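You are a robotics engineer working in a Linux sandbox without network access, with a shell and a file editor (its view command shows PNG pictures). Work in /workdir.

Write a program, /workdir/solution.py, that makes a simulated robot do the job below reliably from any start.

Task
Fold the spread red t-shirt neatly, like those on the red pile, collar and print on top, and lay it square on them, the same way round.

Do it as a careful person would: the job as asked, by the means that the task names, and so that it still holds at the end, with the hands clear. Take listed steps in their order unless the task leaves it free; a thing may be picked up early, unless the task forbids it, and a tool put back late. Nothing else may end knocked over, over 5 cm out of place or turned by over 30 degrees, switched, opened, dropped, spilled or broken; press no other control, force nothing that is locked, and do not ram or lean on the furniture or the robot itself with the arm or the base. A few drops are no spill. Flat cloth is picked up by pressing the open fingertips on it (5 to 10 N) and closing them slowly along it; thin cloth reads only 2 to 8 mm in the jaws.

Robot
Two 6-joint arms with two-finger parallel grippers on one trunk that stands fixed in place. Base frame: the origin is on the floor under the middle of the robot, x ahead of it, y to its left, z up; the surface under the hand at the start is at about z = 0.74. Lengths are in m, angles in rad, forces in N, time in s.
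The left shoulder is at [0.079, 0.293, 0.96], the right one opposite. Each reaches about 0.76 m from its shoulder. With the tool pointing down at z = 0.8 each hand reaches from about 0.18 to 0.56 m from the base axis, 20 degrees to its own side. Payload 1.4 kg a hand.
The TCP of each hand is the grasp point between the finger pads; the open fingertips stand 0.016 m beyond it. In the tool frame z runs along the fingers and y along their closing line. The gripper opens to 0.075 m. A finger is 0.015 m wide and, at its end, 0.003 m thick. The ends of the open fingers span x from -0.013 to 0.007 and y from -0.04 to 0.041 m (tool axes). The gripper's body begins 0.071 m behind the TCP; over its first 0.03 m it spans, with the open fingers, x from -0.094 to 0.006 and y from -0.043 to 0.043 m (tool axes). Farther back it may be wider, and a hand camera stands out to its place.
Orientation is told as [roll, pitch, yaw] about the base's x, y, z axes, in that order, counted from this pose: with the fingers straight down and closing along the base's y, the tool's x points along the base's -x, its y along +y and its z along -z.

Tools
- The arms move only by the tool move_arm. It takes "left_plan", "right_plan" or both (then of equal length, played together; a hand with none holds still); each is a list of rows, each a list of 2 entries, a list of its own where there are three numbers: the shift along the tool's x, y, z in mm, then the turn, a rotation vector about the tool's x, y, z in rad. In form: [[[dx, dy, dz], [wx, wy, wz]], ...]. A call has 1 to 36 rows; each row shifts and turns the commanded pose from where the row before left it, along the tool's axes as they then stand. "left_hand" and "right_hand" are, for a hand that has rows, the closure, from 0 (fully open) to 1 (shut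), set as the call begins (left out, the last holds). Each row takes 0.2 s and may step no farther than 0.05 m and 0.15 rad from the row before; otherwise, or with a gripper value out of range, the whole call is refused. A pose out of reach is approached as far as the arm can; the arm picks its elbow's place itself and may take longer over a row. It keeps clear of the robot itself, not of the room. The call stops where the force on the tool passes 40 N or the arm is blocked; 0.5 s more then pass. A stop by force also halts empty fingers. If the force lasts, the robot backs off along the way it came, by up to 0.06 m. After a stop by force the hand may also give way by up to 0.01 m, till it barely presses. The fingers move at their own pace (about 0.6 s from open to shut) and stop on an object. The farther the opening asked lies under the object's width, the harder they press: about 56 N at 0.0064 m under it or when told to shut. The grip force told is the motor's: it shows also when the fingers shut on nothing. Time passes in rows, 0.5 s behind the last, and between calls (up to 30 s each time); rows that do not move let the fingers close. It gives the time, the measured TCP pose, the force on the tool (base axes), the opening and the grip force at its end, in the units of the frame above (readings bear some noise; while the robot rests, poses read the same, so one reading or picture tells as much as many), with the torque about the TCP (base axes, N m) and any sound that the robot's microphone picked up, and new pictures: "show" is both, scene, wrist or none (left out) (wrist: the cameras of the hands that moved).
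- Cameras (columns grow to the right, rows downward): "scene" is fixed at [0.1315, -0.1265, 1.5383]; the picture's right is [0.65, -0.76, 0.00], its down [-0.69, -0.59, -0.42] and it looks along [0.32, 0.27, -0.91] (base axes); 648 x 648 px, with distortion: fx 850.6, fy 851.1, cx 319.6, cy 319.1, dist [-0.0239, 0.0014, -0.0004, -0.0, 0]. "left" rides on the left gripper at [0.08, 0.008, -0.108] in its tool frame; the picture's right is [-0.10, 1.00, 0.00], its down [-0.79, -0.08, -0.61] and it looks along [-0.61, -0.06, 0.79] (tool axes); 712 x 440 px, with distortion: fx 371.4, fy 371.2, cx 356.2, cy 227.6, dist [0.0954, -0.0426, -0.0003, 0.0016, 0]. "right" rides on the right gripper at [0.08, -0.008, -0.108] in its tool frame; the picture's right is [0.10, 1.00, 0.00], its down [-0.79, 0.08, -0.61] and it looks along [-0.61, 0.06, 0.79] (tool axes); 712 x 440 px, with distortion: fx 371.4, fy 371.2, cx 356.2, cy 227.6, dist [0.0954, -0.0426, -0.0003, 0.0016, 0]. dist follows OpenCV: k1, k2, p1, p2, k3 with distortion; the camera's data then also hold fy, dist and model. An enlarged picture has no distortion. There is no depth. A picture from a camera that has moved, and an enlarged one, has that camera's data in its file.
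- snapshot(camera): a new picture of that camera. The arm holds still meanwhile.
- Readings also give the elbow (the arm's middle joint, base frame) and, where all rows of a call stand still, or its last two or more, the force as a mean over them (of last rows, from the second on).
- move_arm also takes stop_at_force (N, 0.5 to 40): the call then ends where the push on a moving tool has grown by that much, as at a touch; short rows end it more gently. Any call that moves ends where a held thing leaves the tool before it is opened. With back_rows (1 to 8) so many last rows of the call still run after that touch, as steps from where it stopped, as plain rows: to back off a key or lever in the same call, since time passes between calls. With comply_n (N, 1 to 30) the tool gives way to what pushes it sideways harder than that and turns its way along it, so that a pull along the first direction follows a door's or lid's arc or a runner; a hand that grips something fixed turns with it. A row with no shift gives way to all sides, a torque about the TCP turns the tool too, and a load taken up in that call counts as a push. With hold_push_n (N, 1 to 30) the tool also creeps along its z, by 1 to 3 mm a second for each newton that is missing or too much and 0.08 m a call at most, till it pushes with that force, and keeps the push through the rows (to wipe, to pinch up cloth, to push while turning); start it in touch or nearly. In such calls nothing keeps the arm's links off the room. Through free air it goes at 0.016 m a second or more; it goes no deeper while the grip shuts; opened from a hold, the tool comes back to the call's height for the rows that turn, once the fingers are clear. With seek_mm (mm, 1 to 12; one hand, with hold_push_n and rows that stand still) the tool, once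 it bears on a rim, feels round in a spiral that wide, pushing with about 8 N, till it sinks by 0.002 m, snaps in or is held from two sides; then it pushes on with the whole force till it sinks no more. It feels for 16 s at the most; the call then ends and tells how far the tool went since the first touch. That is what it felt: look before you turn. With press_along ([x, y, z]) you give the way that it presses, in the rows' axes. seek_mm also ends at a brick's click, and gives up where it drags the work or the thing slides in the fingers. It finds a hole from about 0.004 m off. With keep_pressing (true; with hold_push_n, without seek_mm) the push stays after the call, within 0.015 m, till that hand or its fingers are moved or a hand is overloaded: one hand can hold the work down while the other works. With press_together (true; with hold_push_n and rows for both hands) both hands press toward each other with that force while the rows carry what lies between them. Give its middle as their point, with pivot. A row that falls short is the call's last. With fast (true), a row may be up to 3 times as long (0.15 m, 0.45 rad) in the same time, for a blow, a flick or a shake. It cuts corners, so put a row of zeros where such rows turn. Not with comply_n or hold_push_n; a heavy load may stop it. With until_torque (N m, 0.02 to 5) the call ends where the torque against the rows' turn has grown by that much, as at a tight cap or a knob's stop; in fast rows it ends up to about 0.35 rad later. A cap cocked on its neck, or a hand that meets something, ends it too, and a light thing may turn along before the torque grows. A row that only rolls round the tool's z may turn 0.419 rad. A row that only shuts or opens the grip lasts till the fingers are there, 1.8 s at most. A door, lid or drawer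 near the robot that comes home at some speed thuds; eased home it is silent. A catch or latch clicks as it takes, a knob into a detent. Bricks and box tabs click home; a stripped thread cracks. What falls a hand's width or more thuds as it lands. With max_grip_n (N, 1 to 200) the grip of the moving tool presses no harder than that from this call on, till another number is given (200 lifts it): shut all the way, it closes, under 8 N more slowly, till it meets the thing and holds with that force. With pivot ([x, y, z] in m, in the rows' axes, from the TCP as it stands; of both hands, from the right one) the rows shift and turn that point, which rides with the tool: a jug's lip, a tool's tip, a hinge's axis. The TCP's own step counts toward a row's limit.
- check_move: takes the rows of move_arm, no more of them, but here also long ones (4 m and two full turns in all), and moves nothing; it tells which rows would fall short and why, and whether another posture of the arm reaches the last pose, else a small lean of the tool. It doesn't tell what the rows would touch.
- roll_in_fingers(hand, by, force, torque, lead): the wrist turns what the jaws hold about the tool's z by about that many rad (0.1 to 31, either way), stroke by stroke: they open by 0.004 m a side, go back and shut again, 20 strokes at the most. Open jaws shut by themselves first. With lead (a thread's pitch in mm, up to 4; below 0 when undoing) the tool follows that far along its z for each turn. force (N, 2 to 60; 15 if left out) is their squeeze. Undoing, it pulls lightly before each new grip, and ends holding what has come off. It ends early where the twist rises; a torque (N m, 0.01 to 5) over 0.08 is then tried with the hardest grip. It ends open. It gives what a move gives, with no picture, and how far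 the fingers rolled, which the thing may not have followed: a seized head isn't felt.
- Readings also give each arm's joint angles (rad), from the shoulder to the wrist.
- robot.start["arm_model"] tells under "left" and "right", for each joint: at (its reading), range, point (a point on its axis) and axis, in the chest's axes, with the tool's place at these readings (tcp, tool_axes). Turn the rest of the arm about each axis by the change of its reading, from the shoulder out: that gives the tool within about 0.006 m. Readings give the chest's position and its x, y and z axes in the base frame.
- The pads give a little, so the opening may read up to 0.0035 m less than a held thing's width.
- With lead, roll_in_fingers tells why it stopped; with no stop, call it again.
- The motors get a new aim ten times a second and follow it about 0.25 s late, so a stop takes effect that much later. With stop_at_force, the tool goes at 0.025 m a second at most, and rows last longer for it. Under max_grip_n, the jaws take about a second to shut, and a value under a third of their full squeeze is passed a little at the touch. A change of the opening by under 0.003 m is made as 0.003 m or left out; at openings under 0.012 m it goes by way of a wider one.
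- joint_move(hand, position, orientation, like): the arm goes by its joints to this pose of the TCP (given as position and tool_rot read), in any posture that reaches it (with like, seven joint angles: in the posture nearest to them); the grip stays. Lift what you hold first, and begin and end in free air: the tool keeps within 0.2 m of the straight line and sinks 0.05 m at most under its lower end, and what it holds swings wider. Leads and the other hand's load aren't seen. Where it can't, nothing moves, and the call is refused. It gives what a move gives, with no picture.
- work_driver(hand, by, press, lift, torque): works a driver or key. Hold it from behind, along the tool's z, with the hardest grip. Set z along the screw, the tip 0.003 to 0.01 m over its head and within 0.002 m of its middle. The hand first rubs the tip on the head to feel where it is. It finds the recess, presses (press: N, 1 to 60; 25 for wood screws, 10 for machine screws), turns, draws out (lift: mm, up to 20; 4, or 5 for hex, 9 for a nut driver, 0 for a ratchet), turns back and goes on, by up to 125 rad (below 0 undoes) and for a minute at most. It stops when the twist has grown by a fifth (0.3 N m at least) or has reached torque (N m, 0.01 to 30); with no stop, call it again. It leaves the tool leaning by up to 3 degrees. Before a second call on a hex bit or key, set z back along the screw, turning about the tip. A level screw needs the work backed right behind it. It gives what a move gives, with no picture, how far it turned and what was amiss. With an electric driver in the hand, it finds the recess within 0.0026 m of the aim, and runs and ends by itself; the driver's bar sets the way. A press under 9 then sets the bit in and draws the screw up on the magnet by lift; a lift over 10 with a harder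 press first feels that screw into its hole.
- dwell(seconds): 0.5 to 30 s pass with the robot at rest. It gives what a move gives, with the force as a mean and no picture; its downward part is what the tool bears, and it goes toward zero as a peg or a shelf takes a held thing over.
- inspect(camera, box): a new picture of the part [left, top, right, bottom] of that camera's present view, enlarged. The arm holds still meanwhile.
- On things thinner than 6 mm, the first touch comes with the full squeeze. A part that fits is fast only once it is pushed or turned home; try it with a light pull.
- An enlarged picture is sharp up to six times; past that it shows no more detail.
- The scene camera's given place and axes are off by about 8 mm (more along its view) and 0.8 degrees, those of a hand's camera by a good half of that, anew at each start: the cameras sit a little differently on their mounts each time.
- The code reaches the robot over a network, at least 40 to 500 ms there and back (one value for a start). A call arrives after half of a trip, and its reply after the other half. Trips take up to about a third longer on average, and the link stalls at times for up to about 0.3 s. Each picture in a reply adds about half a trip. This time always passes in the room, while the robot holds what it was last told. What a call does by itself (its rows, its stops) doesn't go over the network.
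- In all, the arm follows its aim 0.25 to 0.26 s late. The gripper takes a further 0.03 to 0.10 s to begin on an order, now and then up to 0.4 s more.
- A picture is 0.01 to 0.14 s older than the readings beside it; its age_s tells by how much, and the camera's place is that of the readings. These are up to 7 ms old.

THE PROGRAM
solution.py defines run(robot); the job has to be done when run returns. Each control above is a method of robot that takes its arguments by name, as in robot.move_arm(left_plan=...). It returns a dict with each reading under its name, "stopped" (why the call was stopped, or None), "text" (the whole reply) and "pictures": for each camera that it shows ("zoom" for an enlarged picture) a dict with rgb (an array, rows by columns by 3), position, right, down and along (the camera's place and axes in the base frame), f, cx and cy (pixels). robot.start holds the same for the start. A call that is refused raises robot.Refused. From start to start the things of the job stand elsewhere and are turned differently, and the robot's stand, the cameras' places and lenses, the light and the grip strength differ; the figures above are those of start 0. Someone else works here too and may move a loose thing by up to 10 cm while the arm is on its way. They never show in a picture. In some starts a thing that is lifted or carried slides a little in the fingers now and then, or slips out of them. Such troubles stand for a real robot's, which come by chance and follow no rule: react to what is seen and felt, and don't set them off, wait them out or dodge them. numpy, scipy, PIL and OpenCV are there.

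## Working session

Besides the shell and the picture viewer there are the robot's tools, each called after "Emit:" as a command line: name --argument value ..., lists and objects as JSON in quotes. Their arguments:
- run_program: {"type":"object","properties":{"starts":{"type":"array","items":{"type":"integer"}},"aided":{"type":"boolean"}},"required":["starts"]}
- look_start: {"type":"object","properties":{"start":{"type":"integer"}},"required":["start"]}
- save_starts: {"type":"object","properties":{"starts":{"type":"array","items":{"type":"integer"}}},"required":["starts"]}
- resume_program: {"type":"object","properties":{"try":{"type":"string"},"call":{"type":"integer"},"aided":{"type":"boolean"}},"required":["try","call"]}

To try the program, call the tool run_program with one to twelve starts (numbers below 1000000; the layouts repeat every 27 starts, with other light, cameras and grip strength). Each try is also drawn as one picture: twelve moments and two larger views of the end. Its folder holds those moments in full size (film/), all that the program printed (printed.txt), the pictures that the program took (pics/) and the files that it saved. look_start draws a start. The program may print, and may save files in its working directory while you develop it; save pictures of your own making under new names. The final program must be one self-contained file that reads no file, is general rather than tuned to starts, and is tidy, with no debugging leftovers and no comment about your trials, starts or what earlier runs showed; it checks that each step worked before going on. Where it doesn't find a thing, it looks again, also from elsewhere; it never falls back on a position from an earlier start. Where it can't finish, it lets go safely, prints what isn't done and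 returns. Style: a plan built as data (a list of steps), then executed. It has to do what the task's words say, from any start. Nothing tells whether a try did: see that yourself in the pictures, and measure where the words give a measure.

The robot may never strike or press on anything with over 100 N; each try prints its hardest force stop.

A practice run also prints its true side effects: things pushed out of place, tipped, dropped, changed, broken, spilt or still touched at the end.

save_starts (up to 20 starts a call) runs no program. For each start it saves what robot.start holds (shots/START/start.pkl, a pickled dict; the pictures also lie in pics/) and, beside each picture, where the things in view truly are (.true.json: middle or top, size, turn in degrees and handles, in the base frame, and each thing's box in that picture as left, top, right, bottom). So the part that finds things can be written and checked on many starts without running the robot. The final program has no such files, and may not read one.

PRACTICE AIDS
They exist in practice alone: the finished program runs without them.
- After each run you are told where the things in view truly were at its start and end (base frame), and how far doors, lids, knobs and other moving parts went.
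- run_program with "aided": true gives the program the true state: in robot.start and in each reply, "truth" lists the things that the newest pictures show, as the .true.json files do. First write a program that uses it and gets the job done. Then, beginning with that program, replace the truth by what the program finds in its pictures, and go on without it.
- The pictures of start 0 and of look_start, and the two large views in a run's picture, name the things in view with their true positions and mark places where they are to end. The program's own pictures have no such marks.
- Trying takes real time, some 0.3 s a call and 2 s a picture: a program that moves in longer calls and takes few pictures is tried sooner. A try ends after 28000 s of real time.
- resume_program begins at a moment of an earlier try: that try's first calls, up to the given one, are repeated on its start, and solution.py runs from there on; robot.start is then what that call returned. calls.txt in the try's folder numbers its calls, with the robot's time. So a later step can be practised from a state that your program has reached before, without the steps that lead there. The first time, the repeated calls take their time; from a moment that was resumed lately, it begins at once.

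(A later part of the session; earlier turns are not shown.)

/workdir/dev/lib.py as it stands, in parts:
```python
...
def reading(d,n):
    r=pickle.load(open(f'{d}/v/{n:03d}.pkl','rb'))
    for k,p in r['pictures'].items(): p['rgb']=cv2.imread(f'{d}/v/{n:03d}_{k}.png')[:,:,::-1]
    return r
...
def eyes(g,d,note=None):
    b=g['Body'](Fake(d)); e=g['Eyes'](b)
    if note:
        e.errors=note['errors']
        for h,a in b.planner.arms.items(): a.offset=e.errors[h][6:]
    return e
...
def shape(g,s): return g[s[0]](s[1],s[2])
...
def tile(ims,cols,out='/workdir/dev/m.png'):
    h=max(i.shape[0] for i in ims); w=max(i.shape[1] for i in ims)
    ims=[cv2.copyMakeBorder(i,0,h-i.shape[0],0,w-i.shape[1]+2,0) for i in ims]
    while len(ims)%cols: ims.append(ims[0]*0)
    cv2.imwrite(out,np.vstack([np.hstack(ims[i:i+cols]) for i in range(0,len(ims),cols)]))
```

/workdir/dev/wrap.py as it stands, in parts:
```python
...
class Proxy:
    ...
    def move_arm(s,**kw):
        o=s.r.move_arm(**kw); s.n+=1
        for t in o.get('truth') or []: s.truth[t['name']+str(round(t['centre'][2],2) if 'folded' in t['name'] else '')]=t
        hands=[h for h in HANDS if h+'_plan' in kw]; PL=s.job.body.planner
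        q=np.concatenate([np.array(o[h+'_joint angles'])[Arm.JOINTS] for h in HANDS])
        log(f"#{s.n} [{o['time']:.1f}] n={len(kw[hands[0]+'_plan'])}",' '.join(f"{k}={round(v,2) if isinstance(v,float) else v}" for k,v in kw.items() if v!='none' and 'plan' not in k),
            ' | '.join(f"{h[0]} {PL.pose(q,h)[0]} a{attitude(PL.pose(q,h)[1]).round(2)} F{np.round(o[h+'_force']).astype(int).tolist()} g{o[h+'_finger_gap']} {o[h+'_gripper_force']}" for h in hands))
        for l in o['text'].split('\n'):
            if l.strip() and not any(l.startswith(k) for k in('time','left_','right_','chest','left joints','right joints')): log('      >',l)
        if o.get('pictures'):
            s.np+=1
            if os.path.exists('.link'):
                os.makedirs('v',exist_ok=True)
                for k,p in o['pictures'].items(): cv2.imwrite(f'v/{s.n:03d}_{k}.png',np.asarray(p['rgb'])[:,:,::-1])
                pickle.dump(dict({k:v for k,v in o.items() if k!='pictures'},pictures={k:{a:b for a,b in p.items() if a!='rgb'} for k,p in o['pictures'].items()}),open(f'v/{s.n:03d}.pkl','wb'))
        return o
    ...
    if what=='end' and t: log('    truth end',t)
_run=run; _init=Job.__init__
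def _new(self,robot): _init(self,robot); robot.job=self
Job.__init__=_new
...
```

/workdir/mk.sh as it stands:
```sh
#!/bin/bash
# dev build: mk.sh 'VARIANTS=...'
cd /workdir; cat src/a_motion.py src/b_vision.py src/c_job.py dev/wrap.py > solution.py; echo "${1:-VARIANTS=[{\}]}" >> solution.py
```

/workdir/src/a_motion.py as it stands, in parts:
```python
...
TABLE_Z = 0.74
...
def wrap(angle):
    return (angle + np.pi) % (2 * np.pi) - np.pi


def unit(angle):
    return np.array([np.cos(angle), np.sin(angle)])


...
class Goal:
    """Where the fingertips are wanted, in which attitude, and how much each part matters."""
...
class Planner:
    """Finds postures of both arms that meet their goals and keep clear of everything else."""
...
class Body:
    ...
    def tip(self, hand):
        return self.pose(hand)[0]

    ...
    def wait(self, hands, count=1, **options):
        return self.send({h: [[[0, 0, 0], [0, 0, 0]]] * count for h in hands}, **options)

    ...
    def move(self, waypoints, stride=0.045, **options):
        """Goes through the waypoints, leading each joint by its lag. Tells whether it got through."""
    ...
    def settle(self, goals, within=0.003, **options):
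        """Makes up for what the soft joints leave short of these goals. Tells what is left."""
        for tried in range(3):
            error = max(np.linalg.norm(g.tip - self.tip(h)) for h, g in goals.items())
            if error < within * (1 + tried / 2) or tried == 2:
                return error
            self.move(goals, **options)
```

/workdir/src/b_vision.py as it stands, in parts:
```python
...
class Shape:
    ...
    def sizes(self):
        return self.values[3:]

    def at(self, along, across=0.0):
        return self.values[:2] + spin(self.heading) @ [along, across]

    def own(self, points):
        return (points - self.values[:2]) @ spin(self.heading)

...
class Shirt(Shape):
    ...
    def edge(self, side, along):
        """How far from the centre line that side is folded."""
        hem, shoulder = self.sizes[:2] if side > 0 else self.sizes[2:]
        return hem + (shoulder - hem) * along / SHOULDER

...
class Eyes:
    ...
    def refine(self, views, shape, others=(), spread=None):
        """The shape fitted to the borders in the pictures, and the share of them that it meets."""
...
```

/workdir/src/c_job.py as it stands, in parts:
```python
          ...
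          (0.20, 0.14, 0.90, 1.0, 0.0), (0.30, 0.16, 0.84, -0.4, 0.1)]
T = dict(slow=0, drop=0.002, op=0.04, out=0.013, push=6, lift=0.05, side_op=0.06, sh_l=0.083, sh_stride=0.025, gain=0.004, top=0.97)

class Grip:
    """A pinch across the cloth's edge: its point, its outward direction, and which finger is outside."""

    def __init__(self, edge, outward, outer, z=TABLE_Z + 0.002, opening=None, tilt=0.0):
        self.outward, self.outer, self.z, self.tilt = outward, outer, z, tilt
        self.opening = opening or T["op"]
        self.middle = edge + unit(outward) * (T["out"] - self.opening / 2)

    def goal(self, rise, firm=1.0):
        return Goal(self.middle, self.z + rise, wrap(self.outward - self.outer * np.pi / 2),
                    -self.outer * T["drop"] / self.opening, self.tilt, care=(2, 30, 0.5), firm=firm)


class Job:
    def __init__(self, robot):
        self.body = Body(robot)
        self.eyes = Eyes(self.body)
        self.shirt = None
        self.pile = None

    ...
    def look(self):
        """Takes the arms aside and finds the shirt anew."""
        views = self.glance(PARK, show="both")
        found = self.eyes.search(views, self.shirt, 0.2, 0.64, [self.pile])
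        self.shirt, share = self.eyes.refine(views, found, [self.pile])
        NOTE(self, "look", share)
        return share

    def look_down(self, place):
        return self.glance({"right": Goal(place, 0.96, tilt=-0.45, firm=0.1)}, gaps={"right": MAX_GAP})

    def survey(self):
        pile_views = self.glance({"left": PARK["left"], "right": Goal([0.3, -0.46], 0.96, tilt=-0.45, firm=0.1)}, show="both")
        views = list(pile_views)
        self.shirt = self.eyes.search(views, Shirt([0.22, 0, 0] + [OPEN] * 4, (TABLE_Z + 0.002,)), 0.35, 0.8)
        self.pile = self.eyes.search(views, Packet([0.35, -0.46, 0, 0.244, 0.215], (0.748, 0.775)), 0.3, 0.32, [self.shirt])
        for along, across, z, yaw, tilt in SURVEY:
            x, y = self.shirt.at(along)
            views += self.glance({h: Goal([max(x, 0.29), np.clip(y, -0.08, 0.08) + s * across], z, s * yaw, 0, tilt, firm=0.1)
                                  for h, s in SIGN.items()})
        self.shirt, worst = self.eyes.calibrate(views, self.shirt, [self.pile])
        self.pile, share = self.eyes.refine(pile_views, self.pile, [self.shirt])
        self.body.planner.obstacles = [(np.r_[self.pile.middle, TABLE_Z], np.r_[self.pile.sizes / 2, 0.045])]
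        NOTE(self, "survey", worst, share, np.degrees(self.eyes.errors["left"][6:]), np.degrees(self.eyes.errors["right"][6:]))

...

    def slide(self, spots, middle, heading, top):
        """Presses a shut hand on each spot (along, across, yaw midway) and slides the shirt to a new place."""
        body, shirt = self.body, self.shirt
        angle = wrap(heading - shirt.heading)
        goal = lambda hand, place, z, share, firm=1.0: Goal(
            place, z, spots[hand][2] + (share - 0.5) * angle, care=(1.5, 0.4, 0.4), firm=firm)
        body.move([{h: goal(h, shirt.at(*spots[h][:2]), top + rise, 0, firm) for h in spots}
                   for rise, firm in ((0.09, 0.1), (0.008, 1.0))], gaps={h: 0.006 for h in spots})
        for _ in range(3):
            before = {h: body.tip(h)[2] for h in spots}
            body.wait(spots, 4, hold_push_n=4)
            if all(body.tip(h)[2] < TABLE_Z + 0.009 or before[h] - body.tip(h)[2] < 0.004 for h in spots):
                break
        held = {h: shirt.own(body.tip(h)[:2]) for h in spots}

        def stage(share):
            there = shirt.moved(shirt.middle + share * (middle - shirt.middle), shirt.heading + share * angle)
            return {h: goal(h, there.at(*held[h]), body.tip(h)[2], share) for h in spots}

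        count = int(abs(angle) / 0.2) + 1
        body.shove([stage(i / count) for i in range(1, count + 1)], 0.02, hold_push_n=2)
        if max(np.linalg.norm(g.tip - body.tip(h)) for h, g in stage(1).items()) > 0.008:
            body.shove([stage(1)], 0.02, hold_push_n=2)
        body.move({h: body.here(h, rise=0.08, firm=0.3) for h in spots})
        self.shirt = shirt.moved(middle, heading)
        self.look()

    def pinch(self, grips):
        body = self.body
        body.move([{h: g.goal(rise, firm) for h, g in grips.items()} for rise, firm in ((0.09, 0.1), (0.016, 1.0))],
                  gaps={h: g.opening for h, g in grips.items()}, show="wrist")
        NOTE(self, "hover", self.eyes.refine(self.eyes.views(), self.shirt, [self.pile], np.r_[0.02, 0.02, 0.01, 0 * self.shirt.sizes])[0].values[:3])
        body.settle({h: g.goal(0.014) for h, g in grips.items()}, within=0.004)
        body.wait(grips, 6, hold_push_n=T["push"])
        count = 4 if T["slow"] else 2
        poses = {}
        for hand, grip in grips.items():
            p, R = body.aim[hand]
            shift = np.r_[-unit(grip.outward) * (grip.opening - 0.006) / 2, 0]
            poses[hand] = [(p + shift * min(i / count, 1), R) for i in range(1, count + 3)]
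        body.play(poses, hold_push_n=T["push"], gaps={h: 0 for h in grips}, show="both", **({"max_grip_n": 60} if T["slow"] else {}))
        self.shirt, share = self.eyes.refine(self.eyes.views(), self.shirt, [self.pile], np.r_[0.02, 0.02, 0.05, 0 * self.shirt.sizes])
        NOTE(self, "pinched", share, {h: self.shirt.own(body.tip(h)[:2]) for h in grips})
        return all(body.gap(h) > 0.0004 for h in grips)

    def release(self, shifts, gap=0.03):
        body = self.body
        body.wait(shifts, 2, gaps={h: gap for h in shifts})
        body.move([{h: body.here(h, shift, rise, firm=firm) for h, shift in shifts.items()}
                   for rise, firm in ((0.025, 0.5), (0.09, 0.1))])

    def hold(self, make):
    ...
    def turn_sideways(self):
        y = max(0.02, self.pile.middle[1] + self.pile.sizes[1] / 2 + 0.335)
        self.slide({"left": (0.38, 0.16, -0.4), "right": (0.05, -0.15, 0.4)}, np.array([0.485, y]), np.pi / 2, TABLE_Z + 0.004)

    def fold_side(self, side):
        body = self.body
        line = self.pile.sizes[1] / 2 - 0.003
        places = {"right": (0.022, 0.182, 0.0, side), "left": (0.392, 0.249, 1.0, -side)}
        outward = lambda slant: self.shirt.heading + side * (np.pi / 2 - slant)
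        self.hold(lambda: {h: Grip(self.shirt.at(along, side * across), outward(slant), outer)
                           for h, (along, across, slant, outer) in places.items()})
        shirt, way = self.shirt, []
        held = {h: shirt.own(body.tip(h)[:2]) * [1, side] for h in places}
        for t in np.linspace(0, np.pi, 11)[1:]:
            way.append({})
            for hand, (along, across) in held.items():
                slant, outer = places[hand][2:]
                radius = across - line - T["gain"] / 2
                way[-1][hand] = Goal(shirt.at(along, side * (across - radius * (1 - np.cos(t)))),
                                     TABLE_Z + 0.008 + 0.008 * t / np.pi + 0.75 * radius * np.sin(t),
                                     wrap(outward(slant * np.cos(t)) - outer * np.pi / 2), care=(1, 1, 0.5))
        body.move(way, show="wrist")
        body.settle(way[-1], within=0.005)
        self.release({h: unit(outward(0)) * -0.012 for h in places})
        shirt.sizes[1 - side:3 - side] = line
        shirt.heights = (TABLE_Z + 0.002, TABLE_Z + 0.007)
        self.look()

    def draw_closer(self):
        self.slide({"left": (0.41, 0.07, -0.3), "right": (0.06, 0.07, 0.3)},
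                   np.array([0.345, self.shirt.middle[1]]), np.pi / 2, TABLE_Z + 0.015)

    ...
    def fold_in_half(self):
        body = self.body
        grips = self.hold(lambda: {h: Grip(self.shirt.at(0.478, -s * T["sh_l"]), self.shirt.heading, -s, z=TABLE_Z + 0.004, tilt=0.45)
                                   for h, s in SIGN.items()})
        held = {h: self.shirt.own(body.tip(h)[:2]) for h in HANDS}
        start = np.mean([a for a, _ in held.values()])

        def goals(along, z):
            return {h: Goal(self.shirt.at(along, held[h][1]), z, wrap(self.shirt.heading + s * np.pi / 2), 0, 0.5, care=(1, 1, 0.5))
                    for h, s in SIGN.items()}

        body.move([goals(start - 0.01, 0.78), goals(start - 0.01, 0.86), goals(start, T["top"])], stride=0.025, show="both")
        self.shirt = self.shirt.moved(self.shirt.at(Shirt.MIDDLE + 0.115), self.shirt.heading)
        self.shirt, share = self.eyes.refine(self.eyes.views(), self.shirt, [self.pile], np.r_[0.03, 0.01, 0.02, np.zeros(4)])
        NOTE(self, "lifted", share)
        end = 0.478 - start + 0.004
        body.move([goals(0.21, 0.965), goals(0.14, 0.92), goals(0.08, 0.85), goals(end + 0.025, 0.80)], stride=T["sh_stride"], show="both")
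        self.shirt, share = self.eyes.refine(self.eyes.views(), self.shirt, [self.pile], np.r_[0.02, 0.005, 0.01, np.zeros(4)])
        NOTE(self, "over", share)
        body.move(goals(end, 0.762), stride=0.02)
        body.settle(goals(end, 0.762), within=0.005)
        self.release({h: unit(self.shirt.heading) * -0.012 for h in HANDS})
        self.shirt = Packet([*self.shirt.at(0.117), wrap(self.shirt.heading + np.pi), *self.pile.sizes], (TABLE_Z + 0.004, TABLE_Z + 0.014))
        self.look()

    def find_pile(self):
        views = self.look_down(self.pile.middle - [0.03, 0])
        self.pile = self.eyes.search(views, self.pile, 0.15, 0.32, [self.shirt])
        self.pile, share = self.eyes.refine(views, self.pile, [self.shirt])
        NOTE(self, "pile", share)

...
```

```bash
cd /workdir; python3 - <<'EOF'
import re
p='src/c_job.py'; s=open(p).read()
s=s.replace('''T = dict(slow=0, drop=0.002, op=0.04, out=0.013, push=6, lift=0.05, side_op=0.06, sh_l=0.083, sh_stride=0.025, gain=0.004, top=0.97)''',
'''T = dict(slow=0, drop=0.002, op=0.04, out=0.013, push=6, lift=0.05, side_op=0.06, sh_l=0.018, sh_stride=0.025, top=0.97,
         dc=0.02, slant=1.0, lead=0, over=0, arc=0.75, slack=0, pre=0, mid=0, hem_line=0.118, top_line=0.122, sh_op=0.05, sh_follow=0)''')
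s=s.replace('''    def __init__(self, edge, outward, outer, z=TABLE_Z + 0.002, opening=None, tilt=0.0):
        self.outward, self.outer, self.z, self.tilt = outward, outer, z, tilt
''','''    def __init__(self, edge, outward, outer, z=TABLE_Z + 0.002, opening=None, tilt=0.0, follow=1.0):
        self.outward, self.outer, self.z, self.tilt, self.follow = outward, outer, z, tilt, follow
''')
s=s.replace('''        for _ in range(3):
            before = {h: body.tip(h)[2] for h in spots}
            body.wait(spots, 4, hold_push_n=4)
            if all(body.tip(h)[2] < TABLE_Z + 0.009 or before[h] - body.tip(h)[2] < 0.004 for h in spots):
                break
''','''        self.press(spots, 3)
''')
s=s.replace('''        body.move([{h: goal(h, shirt.at(*spots[h][:2]), top + rise, 0, firm) for h in spots}
                   for rise, firm in ((0.09, 0.1), (0.008, 1.0))], gaps={h: 0.006 for h in spots})''','''        body.move([{h: goal(h, shirt.at(*spots[h][:2]), top + rise, 0, firm) for h in spots}
                   for rise, firm in ((0.09, 0.1), (0.04, 0.5), (0.02, 1.0), (0.01, 1.0))], gaps={h: 0.006 for h in spots})''')
s=s.replace('''    def slide(self, spots''','''    def press(self, hands, force):
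        """Lets the hands sink till they bear on the table with this force."""
        body = self.body
        for _ in range(6):
            before = {h: body.tip(h)[2] for h in hands}
            body.wait(hands, 5, hold_push_n=force)
            if all(before[h] - body.tip(h)[2] < 0.005 and body.tip(h)[2] < TABLE_Z + 0.012
                   and body.reading[h + "_force"][2] > 0.4 * force for h in hands):
                return

    def slide(self, spots''')
s=s.replace('for rise, firm in ((0.09, 0.1), (0.016, 1.0))],','for rise, firm in ((0.09, 0.1), (0.05, 0.5), (0.028, 1.0), (0.018, 1.0))],')
s=s.replace('''        body.settle({h: g.goal(0.014) for h, g in grips.items()}, within=0.004)
        body.wait(grips, 6, hold_push_n=T["push"])''','''        body.settle({h: g.goal(0.016) for h, g in grips.items()}, within=0.005)
        self.press(grips, T["push"])''')
s=s.replace('shift = np.r_[-unit(grip.outward) * (grip.opening - 0.006) / 2, 0]','shift = np.r_[-unit(grip.outward) * grip.follow * (grip.opening - 0.006) / 2, 0]')
a=s.index('    def fold_side'); b=s.index('    def draw_closer')
s=s[:a]+'''    def fold(self, side, places):
        body = self.body
        outward = lambda slant: self.shirt.heading + side * (np.pi / 2 - slant)
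        self.hold(lambda: {h: Grip(self.shirt.at(along, side * across), outward(slant), outer)
                           for h, (along, across, slant, outer, line) in places.items()})
        shirt, way = self.shirt, []
        held = {h: shirt.own(body.tip(h)[:2]) * [1, side] for h in places}
        for t in np.r_[np.linspace(0, np.pi, 11)[1:], np.pi]:
            way.append({})
            for hand, (along, across) in held.items():
                slant, outer, line = places[hand][2:]
                radius = across - line
                swing = slant * np.cos(min(np.pi, t * (1 + T["lead"]))) - (T["over"] * np.sin(t) if slant else 0)
                way[-1][hand] = Goal(shirt.at(along - (T["slack"] * np.sin(t) if slant else 0), side * (across - radius * (1 - np.cos(t)))),
                                     TABLE_Z + 0.008 + 0.012 * t / np.pi + T["arc"] * radius * np.sin(t),
                                     wrap(outward(swing) - outer * np.pi / 2), care=(1, 1, 0.5))
        if T["mid"]:
            for part in (way[:3], way[3:5], way[5:7], way[7:9]):
                body.move(part, show="both")
            way = way[9:]
        body.move(way, show="wrist")
        body.settle(way[-1], within=0.006)
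        self.release({h: unit(outward(0)) * -0.012 for h in places})

    def fold_side(self, side):
        corner = np.array([0.375, 0.278])
        spot = corner + T["dc"] * (np.array([0.51, -0.86]) if T["slant"] > 0.6 else np.array([-0.86, -0.51]) if T["slant"] < 0 else np.array([-0.06, -0.2]))
        sleeve = (*spot, T["slant"], -side, T["top_line"])
        if T["pre"]:
            self.fold(side, {"left": (*sleeve[:4], 0.19)})
            self.shirt.sizes[1 - side:3 - side] = 0.182
            self.look()
            sleeve = (0.405, self.shirt.edge(side, 0.405), 0.0, -side, T["top_line"])
        self.fold(side, {"right": (0.022, 0.182, 0.0, side, T["hem_line"]), "left": sleeve})
        self.shirt.sizes[1 - side:3 - side] = 0.107
        self.shirt.heights = (TABLE_Z + 0.002, TABLE_Z + 0.007)
        self.look()

'''+s[b:]
s=s.replace('''Grip(self.shirt.at(0.478, -s * T["sh_l"]), self.shirt.heading, -s, z=TABLE_Z + 0.004, tilt=0.45)''',
'''Grip(self.shirt.at(0.474, -s * (self.shirt.edge(-s, 0.46) - T["sh_l"])), self.shirt.heading, -s, z=TABLE_Z + 0.004, tilt=0.45, opening=T["sh_op"], follow=T["sh_follow"])''')
s=s.replace('np.array([0.485, y])','np.array([0.495, y])')
s=s.replace('''        self.pile, share = self.eyes.refine(pile_views, self.pile, [self.shirt])
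        self.body''','''        self.pile, share = self.eyes.refine(pile_views, self.pile, [self.shirt], np.r_[0.03, 0.03, 0, 0, 0])
        self.body''')
s=s.replace('(0.748, 0.775)), 0.3, 0.32, [self.shirt])','(0.748, 0.775)), 0.3, 0.0, [self.shirt])')
s=s.replace('''self.pile, 0.15, 0.32, [self.shirt])
        self.pile, share = self.eyes.refine(views, self.pile, [self.shirt])''','''self.pile, 0.15, 0.0, [self.shirt])
        self.pile, share = self.eyes.refine(views, self.pile, [self.shirt], np.r_[0.03, 0.03, 0, 0, 0])''')
s=s.replace('self.look_down(self.pile.middle - [0.03, 0])','self.look_down(self.pile.middle - [0.06, -0.03])')
open(p,'w').write(s)
p='dev/wrap.py'; s=open(p).read()
s=s.replace('''        if o.get('pictures'):
''','''        if os.path.exists('.link'):
            os.makedirs('v',exist_ok=True); pickle.dump((kw,{k:v for k,v in o.items() if k not in('pictures','text')},s.job.body.way.copy(),getattr(s.job.body,'planned',None)),open('v/calls.pkl','ab')); s.job.body.planned=None
        if o.get('pictures'):
''')
s=s.replace("'left joints','right joints'))","'left joints','right joints','stops so far'))")
s=s.replace("_run=run;","""_route=Planner.route
def _r(self,*a):
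    out=_route(self,*a); BODY[0].planned=out[-1]; return out
Planner.route=_r; BODY=[None]
_run=run;""").replace("robot.job=self","robot.job=self; BODY[0]=self.body")
open(p,'w').write(s)
EOF
./mk.sh 'VARIANTS={0:dict(dc=0.034,mid=1),1:dict(dc=0.012,mid=1),2:dict(lead=0.6),3:dict(arc=0.95),4:dict(slant=0.3),5:dict(slack=0.025),8:dict(slack=-0.012),13:dict(arc=0.5),17:dict(slant=-0.53,dc=0.025),21:dict(over=0.7),22:dict(pre=1),24:dict(pre=1,slant=0.3)}'; OMP_NUM_THREADS=1 timeout 500 python3 dev/mock2.py 2 4 17 21 22 24 2>&1 | grep -E "!!|Not|Error|Trace|start|line" | head -40
```

```text
== start 2
variant {'slow': 0, 'drop': 0.002, 'op': 0.04, 'out': 0.013, 'push': 6, 'lift': 0.05, 'side_op': 0.06, 'sh_l': 0.018, 'sh_stride': 0.025, 'top': 0.97, 'dc': 0.02, 'slant': 1.0, 'lead': 0.6, 'over': 0, 'arc': 0.75, 'slack': 0, 'pre': 0, 'mid': 0, 'hem_line': 0.118, 'top_line': 0.122, 'sh_op': 0.05, 'sh_follow': 0}
      !! arms near 0.035
      !! arms near 0.035
      !! arms near 0.035
      !! arms near 0.035
      !! arms near 0.035
== start 4
variant {'slow': 0, 'drop': 0.002, 'op': 0.04, 'out': 0.013, 'push': 6, 'lift': 0.05, 'side_op': 0.06, 'sh_l': 0.018, 'sh_stride': 0.025, 'top': 0.97, 'dc': 0.02, 'slant': 0.3, 'lead': 0, 'over': 0, 'arc': 0.75, 'slack': 0, 'pre': 0, 'mid': 0, 'hem_line': 0.118, 'top_line': 0.122, 'sh_op': 0.05, 'sh_follow': 0}
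      !! arms near 0.035
      !! arms near 0.035
      !! arms near 0.035
      !! arms near 0.035
      !! arms near 0.035
== start 17
variant {'slow': 0, 'drop': 0.002, 'op': 0.04, 'out': 0.013, 'push': 6, 'lift': 0.05, 'side_op': 0.06, 'sh_l': 0.018, 'sh_stride': 0.025, 'top': 0.97, 'dc': 0.025, 'slant': -0.53, 'lead': 0, 'over': 0, 'arc': 0.75, 'slack': 0, 'pre': 0, 'mid': 0, 'hem_line': 0.118, 'top_line': 0.122, 'sh_op': 0.05, 'sh_follow': 0}
      !! arms near 0.035
      !! arms near 0.035
      !! arms near 0.035
      !! arms near 0.035
      !! arms near 0.035
== start 21
variant {'slow': 0, 'drop': 0.002, 'op': 0.04, 'out': 0.013, 'push': 6, 'lift': 0.05, 'side_op': 0.06, 'sh_l': 0.018, 'sh_stride': 0.025, 'top': 0.97, 'dc': 0.02, 'slant': 1.0, 'lead': 0, 'over': 0.7, 'arc': 0.75, 'slack': 0, 'pre': 0, 'mid': 0, 'hem_line': 0.118, 'top_line': 0.122, 'sh_op': 0.05, 'sh_follow': 0}
      !! arms near 0.035
      !! arms near 0.035
      !! arms near 0.035
      !! arms near 0.035
      !! arms near 0.035
== start 22
variant {'slow': 0, 'drop': 0.002, 'op': 0.04, 'out': 0.013, 'push': 6, 'lift': 0.05, 'side_op': 0.06, 'sh_l': 0.018, 'sh_stride': 0.025, 'top': 0.97, 'dc': 0.02, 'slant': 1.0, 'lead': 0, 'over': 0, 'arc': 0.75, 'slack': 0, 'pre': 1, 'mid': 0, 'hem_line': 0.118, 'top_line': 0.122, 'sh_op': 0.05, 'sh_follow': 0}
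      !! arms near 0.035
      !! arms near 0.035
      !! arms near 0.035
      !! arms near 0.035
      !! arms near 0.035
== start 24
variant {'slow': 0, 'drop': 0.002, 'op': 0.04, 'out': 0.013, 'push': 6, 'lift': 0.05, 'side_op': 0.06, 'sh_l': 0.018, 'sh_stride': 0.025, 'top': 0.97, 'dc': 0.02, 'slant': 0.3, 'lead': 0, 'over': 0, 'arc': 0.75, 'slack': 0, 'pre': 1, 'mid': 0, 'hem_line': 0.118, 'top_line': 0.122, 'sh_op': 0.05, 'sh_follow': 0}
      !! arms near 0.035
      !! arms near 0.035
      !! arms near 0.035
```

Emit:
run_program --starts '[0,1,2,3,4,5,8,13,17,21,22,24]' --aided true

```text
start 0: the program ran to its end; ended at 237 s after 88 calls; force stops 0; side effects: none; picture: runs/016_start0/film.png
truly, at the start (base frame, m): small red t-shirt middle [0.491, 0.054, 0.742], its own corners (two of the hem, then the upper outer ends) [[0.21, -0.093, 0.742], [0.257, 0.268, 0.743], [0.653, 0.309, 0.743], [0.581, -0.235, 0.743]], the middle of its top edge [0.713, 0.025, 0.742], 100% lying open; folded red t-shirt middle [0.333, -0.411, 0.771], turned -89.0 degrees; folded red t-shirt middle [0.33, -0.407, 0.75], turned -91.0 degrees
truly, at the end (base frame, m): small red t-shirt middle [0.329, -0.393, 0.796], its own corners (two of the hem, then the upper outer ends) [[0.414, -0.365, 0.792], [0.409, -0.438, 0.786], [0.333, -0.358, 0.801], [0.369, -0.326, 0.791]], the middle of its top edge [0.44, -0.355, 0.783], 24% lying open; folded red t-shirt middle [0.333, -0.427, 0.771], turned -88.0 degrees; folded red t-shirt middle [0.33, -0.411, 0.75], turned -91.0 degrees

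start 1: the program ran to its end; ended at 189 s after 85 calls; force stops 0; side effects: none; picture: runs/016_start1/film.png
truly, at the start (base frame, m): small red t-shirt middle [0.467, 0.059, 0.742], its own corners (two of the hem, then the upper outer ends) [[0.246, -0.17, 0.742], [0.177, 0.189, 0.743], [0.54, 0.352, 0.743], [0.643, -0.187, 0.743]], the middle of its top edge [0.687, 0.101, 0.742], 100% lying open; folded red t-shirt middle [0.332, -0.411, 0.771], turned -89.0 degrees; folded red t-shirt middle [0.329, -0.408, 0.75], turned -91.0 degrees
truly, at the end (base frame, m): small red t-shirt middle [0.326, -0.409, 0.795], its own corners (two of the hem, then the upper outer ends) [[0.435, -0.351, 0.793], [0.418, -0.437, 0.794], [0.314, -0.411, 0.793], [0.354, -0.365, 0.795]], the middle of its top edge [0.431, -0.394, 0.787], 25% lying open; folded red t-shirt middle [0.333, -0.428, 0.771], turned -88.0 degrees; folded red t-shirt middle [0.33, -0.41, 0.75], turned -91.0 degrees

start 2: the program ran to its end; ended at 209 s after 92 calls; force stops 5, the hardest at 40 N; side effects: none; picture: runs/016_start2/film.png
truly, at the start (base frame, m): small red t-shirt middle [0.49, 0.011, 0.742], its own corners (two of the hem, then the upper outer ends) [[0.242, -0.186, 0.742], [0.22, 0.178, 0.743], [0.6, 0.293, 0.743], [0.633, -0.255, 0.743]], the middle of its top edge [0.714, 0.025, 0.742], 100% lying open; folded red t-shirt middle [0.332, -0.461, 0.771], turned -89.0 degrees; folded red t-shirt middle [0.329, -0.458, 0.75], turned -91.0 degrees
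truly, at the end (base frame, m): small red t-shirt middle [0.326, -0.419, 0.79], its own corners (two of the hem, then the upper outer ends) [[0.403, -0.343, 0.774], [0.387, -0.441, 0.79], [0.367, -0.421, 0.792], [0.342, -0.384, 0.793]], the middle of its top edge [0.447, -0.408, 0.795], 26% lying open; folded red t-shirt middle [0.332, -0.463, 0.771], turned -89.0 degrees; folded red t-shirt middle [0.329, -0.458, 0.75], turned -91.0 degrees

start 3: the program ran to its end; ended at 146 s after 67 calls; force stops 12, the hardest at 40 N; side effects: none; picture: runs/016_start3/film.png
truly, at the start (base frame, m): small red t-shirt middle [0.467, 0.096, 0.742], its own corners (two of the hem, then the upper outer ends) [[0.216, -0.098, 0.742], [0.199, 0.267, 0.743], [0.581, 0.376, 0.743], [0.606, -0.172, 0.743]], the middle of its top edge [0.691, 0.106, 0.742], 100% lying open; folded red t-shirt middle [0.382, -0.411, 0.771], turned -89.0 degrees; folded red t-shirt middle [0.379, -0.408, 0.75], turned -91.0 degrees
truly, at the end (base frame, m): small red t-shirt middle [0.403, 0.007, 0.745], its own corners (two of the hem, then the upper outer ends) [[0.549, -0.239, 0.751], [0.325, -0.253, 0.755], [0.376, 0.084, 0.759], [0.641, 0.142, 0.741]], the middle of its top edge [0.364, 0.23, 0.742], 79% lying open; folded red t-shirt middle [0.382, -0.411, 0.771], turned -89.0 degrees; folded red t-shirt middle [0.379, -0.408, 0.75], turned -91.0 degrees
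Not done: fold the far side in - the cloth could not be pinched

start 4: the program ran to its end; ended at 205 s after 82 calls; force stops 0; side effects: none; picture: runs/016_start4/film.png
truly, at the start (base frame, m): small red t-shirt middle [0.486, 0.088, 0.742], its own corners (two of the hem, then the upper outer ends) [[0.179, 0.008, 0.742], [0.307, 0.349, 0.743], [0.702, 0.3, 0.743], [0.509, -0.214, 0.743]], the middle of its top edge [0.696, 0.009, 0.742], 100% lying open; folded red t-shirt middle [0.332, -0.411, 0.771], turned -89.0 degrees; folded red t-shirt middle [0.329, -0.408, 0.75], turned -91.0 degrees
truly, at the end (base frame, m): small red t-shirt middle [0.323, -0.396, 0.794], its own corners (two of the hem, then the upper outer ends) [[0.426, -0.34, 0.798], [0.425, -0.462, 0.797], [0.335, -0.381, 0.787], [0.356, -0.315, 0.787]], the middle of its top edge [0.432, -0.383, 0.789], 27% lying open; folded red t-shirt middle [0.332, -0.424, 0.771], turned -89.0 degrees; folded red t-shirt middle [0.329, -0.41, 0.75], turned -92.0 degrees

start 5: the program ran to its end; ended at 189 s after 84 calls; force stops 0; side effects: none; picture: runs/016_start5/film.png
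truly, at the start (base frame, m): small red t-shirt middle [0.456, -0.009, 0.742], its own corners (two of the hem, then the upper outer ends) [[0.228, -0.23, 0.742], [0.171, 0.13, 0.743], [0.538, 0.282, 0.743], [0.624, -0.26, 0.743]], the middle of its top edge [0.677, 0.027, 0.742], 100% lying open; folded red t-shirt middle [0.332, -0.511, 0.771], turned -89.0 degrees; folded red t-shirt middle [0.329, -0.508, 0.75], turned -91.0 degrees
truly, at the end (base frame, m): small red t-shirt middle [0.333, -0.472, 0.787], its own corners (two of the hem, then the upper outer ends) [[0.418, -0.406, 0.776], [0.424, -0.538, 0.79], [0.347, -0.453, 0.805], [0.376, -0.446, 0.787]], the middle of its top edge [0.454, -0.448, 0.772], 28% lying open; folded red t-shirt middle [0.333, -0.526, 0.771], turned -89.0 degrees; folded red t-shirt middle [0.33, -0.511, 0.75], turned -91.0 degrees

start 8: the program ran to its end; ended at 196 s after 85 calls; force stops 0; side effects: none; picture: runs/016_start8/film.png
truly, at the start (base frame, m): small red t-shirt middle [0.51, 0.151, 0.742], its own corners (two of the hem, then the upper outer ends) [[0.228, 0.006, 0.742], [0.278, 0.367, 0.743], [0.673, 0.405, 0.743], [0.598, -0.139, 0.743]], the middle of its top edge [0.732, 0.12, 0.742], 100% lying open; folded red t-shirt middle [0.382, -0.361, 0.771], turned -89.0 degrees; folded red t-shirt middle [0.379, -0.358, 0.75], turned -91.0 degrees
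truly, at the end (base frame, m): small red t-shirt middle [0.388, -0.35, 0.798], its own corners (two of the hem, then the upper outer ends) [[0.486, -0.303, 0.797], [0.482, -0.408, 0.797], [0.413, -0.348, 0.798], [0.427, -0.311, 0.796]], the middle of its top edge [0.414, -0.347, 0.83], 23% lying open; folded red t-shirt middle [0.382, -0.37, 0.771], turned -89.0 degrees; folded red t-shirt middle [0.379, -0.359, 0.75], turned -91.0 degrees

start 13: the program ran to its end; ended at 190 s after 84 calls; force stops 0; side effects: none; picture: runs/016_start13/film.png
truly, at the start (base frame, m): small red t-shirt middle [0.432, 0.043, 0.742], its own corners (two of the hem, then the upper outer ends) [[0.173, -0.141, 0.742], [0.171, 0.224, 0.743], [0.558, 0.318, 0.743], [0.56, -0.231, 0.743]], the middle of its top edge [0.656, 0.044, 0.742], 100% lying open; folded red t-shirt middle [0.332, -0.461, 0.771], turned -89.0 degrees; folded red t-shirt middle [0.329, -0.458, 0.75], turned -91.0 degrees
truly, at the end (base frame, m): small red t-shirt middle [0.335, -0.449, 0.793], its own corners (two of the hem, then the upper outer ends) [[0.444, -0.338, 0.773], [0.43, -0.514, 0.791], [0.354, -0.439, 0.788], [0.363, -0.396, 0.786]], the middle of its top edge [0.445, -0.447, 0.789], 28% lying open; folded red t-shirt middle [0.332, -0.461, 0.771], turned -89.0 degrees; folded red t-shirt middle [0.329, -0.458, 0.75], turned -91.0 degrees

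start 17: the program ran to its end; ended at 176 s after 83 calls; force stops 0; side effects: none; picture: runs/016_start17/film.png
truly, at the start (base frame, m): small red t-shirt middle [0.492, 0.136, 0.742], its own corners (two of the hem, then the upper outer ends) [[0.241, -0.058, 0.742], [0.224, 0.306, 0.743], [0.606, 0.416, 0.743], [0.632, -0.132, 0.743]], the middle of its top edge [0.716, 0.147, 0.742], 100% lying open; folded red t-shirt middle [0.332, -0.361, 0.771], turned -89.0 degrees; folded red t-shirt middle [0.329, -0.358, 0.75], turned -91.0 degrees
truly, at the end (base frame, m): small red t-shirt middle [0.322, -0.328, 0.788], its own corners (two of the hem, then the upper outer ends) [[0.414, -0.26, 0.78], [0.416, -0.375, 0.793], [0.337, -0.3, 0.8], [0.363, -0.333, 0.787]], the middle of its top edge [0.436, -0.314, 0.783], 26% lying open; folded red t-shirt middle [0.333, -0.384, 0.771], turned -88.0 degrees; folded red t-shirt middle [0.33, -0.365, 0.75], turned -91.0 degrees

start 21: the program ran to its end; ended at 194 s after 82 calls; force stops 0; side effects: none; picture: runs/016_start21/film.png
truly, at the start (base frame, m): small red t-shirt middle [0.464, -0.013, 0.742], its own corners (two of the hem, then the upper outer ends) [[0.21, -0.203, 0.742], [0.199, 0.162, 0.743], [0.583, 0.265, 0.743], [0.599, -0.284, 0.743]], the middle of its top edge [0.688, -0.006, 0.742], 100% lying open; folded red t-shirt middle [0.332, -0.461, 0.771], turned -89.0 degrees; folded red t-shirt middle [0.329, -0.458, 0.75], turned -91.0 degrees
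truly, at the end (base frame, m): small red t-shirt middle [0.325, -0.441, 0.795], its own corners (two of the hem, then the upper outer ends) [[0.438, -0.372, 0.794], [0.432, -0.498, 0.792], [0.327, -0.431, 0.794], [0.341, -0.374, 0.793]], the middle of its top edge [0.385, -0.435, 0.81], 24% lying open; folded red t-shirt middle [0.332, -0.466, 0.771], turned -89.0 degrees; folded red t-shirt middle [0.329, -0.458, 0.75], turned -91.0 degrees

start 22: the program ran to its end; ended at 190 s after 90 calls; force stops 0; side effects: none; picture: runs/016_start22/film.png
truly, at the start (base frame, m): small red t-shirt middle [0.46, -0.077, 0.742], its own corners (two of the hem, then the upper outer ends) [[0.165, -0.196, 0.742], [0.248, 0.159, 0.743], [0.646, 0.161, 0.743], [0.521, -0.373, 0.743]], the middle of its top edge [0.678, -0.128, 0.742], 100% lying open; folded red t-shirt middle [0.332, -0.561, 0.771], turned -89.0 degrees; folded red t-shirt middle [0.329, -0.558, 0.75], turned -91.0 degrees
truly, at the end (base frame, m): small red t-shirt middle [0.415, -0.006, 0.748], its own corners (two of the hem, then the upper outer ends) [[0.546, -0.252, 0.742], [0.293, -0.202, 0.755], [0.358, 0.158, 0.745], [0.522, 0.001, 0.766]], the middle of its top edge [0.489, 0.175, 0.742], 67% lying open; folded red t-shirt middle [0.332, -0.561, 0.771], turned -89.0 degrees; folded red t-shirt middle [0.329, -0.558, 0.75], turned -91.0 degrees
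Not done: fold the far side in - the cloth could not be pinched

start 24: the program ran to its end; ended at 99 s after 54 calls; force stops 0; side effects: none; picture: runs/016_start24/film.png
truly, at the start (base frame, m): small red t-shirt middle [0.529, -0.121, 0.742], its own corners (two of the hem, then the upper outer ends) [[0.284, -0.323, 0.742], [0.256, 0.041, 0.743], [0.634, 0.163, 0.743], [0.677, -0.384, 0.743]], the middle of its top edge [0.752, -0.103, 0.742], 100% lying open; folded red t-shirt middle [0.382, -0.561, 0.771], turned -89.0 degrees; folded red t-shirt middle [0.379, -0.558, 0.75], turned -91.0 degrees
truly, at the end (base frame, m): small red t-shirt middle [0.45, 0.049, 0.743], its own corners (two of the hem, then the upper outer ends) [[0.61, -0.213, 0.742], [0.264, -0.169, 0.742], [0.197, 0.216, 0.742], [0.715, 0.08, 0.742]], the middle of its top edge [0.482, 0.254, 0.742], 92% lying open; folded red t-shirt middle [0.382, -0.561, 0.771], turned -89.0 degrees; folded red t-shirt middle [0.379, -0.558, 0.75], turned -91.0 degrees
Not done: fold the near side in - the cloth could not be pinched
```

```bash
cd /workdir/dev; python3 stage.py 016 'near side' look last 6 0.0013 -0.03,0.53,-0.15,0.16
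```

```text
(no output)
```

View /workdir/dev/m.png

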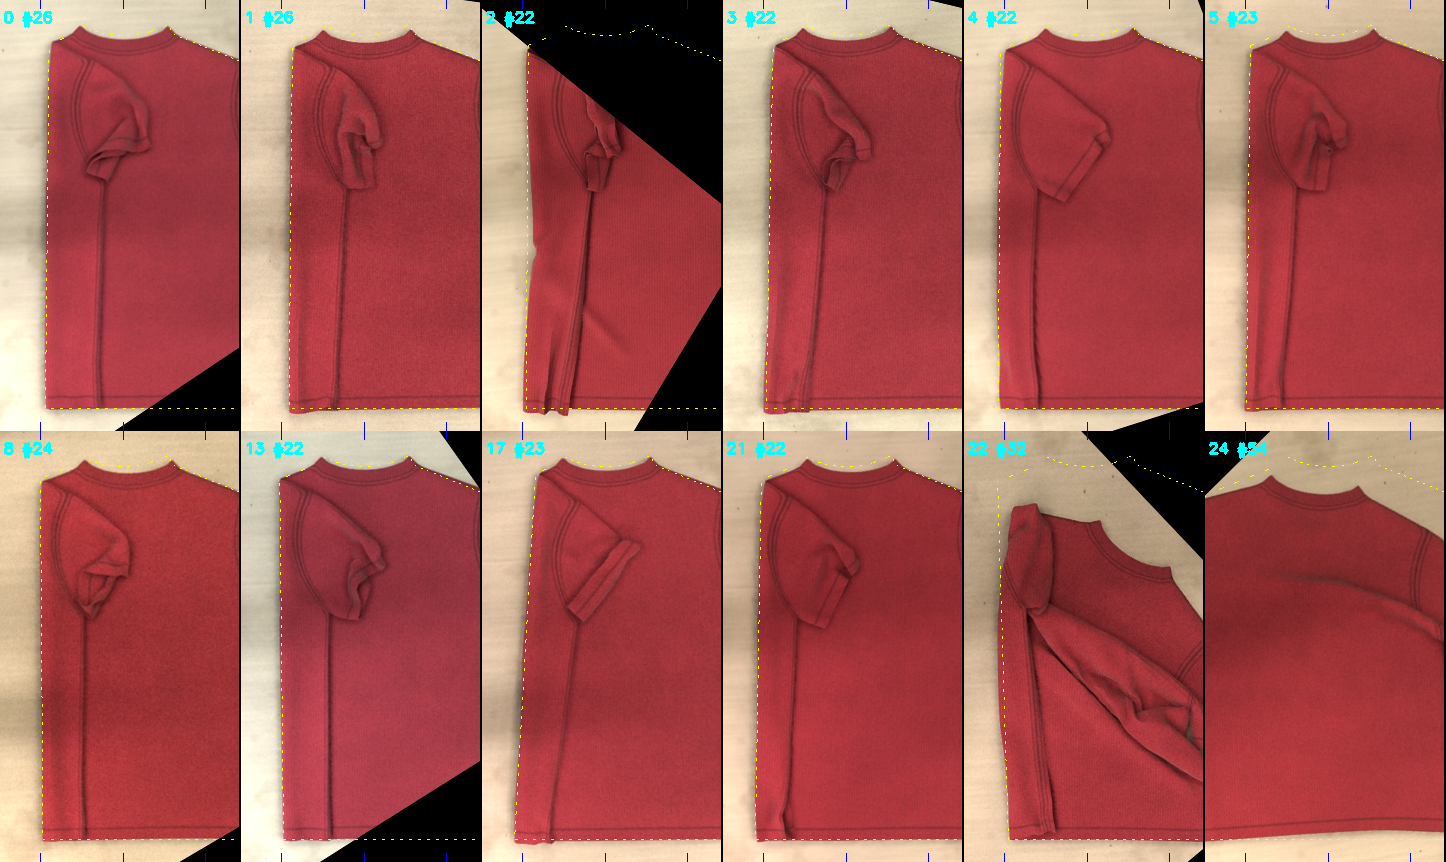

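View /workdir/runs/016_start1/film.png

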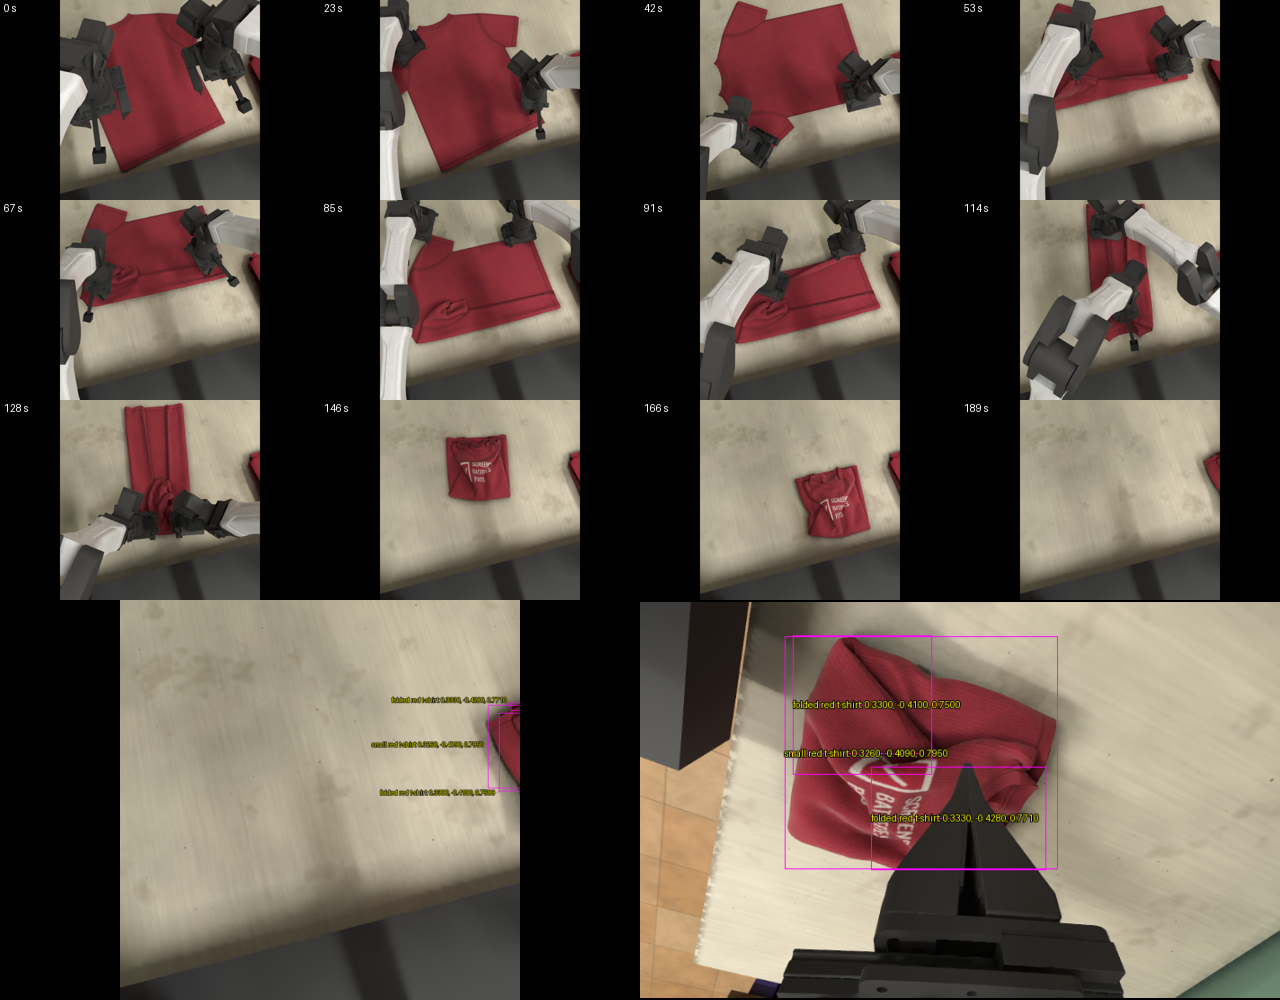

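```bash
cd /workdir/dev; python3 stage.py 016 'turn the collar' look last 9 0.0015 -0.03,0.53,-0.13,0.13; cp m.png m1.png; BARE=1 python3 stage.py 016 'chest over' look last 9 0.0016 -0.16,0.16,-0.14,0.14;  cp m.png m2.png;  BARE=1 python3 stage.py 016 'beside' look last 9 0.0016 -0.16,0.16,-0.14,0.14; python3 -c "
import cv2,numpy as np
from lib import *
tile([cv2.imread(f) for f in ('m1.png',)],1,'a.png'); a=[cv2.imread(f) for f in ('a.png','m2.png','m.png')]; w=max(i.shape[1] for i in a); cv2.imwrite('m.png',np.vstack([cv2.copyMakeBorder(i,0,0,0,w-i.shape[1],0) for i in a]))"
```

```text
(no output)
```

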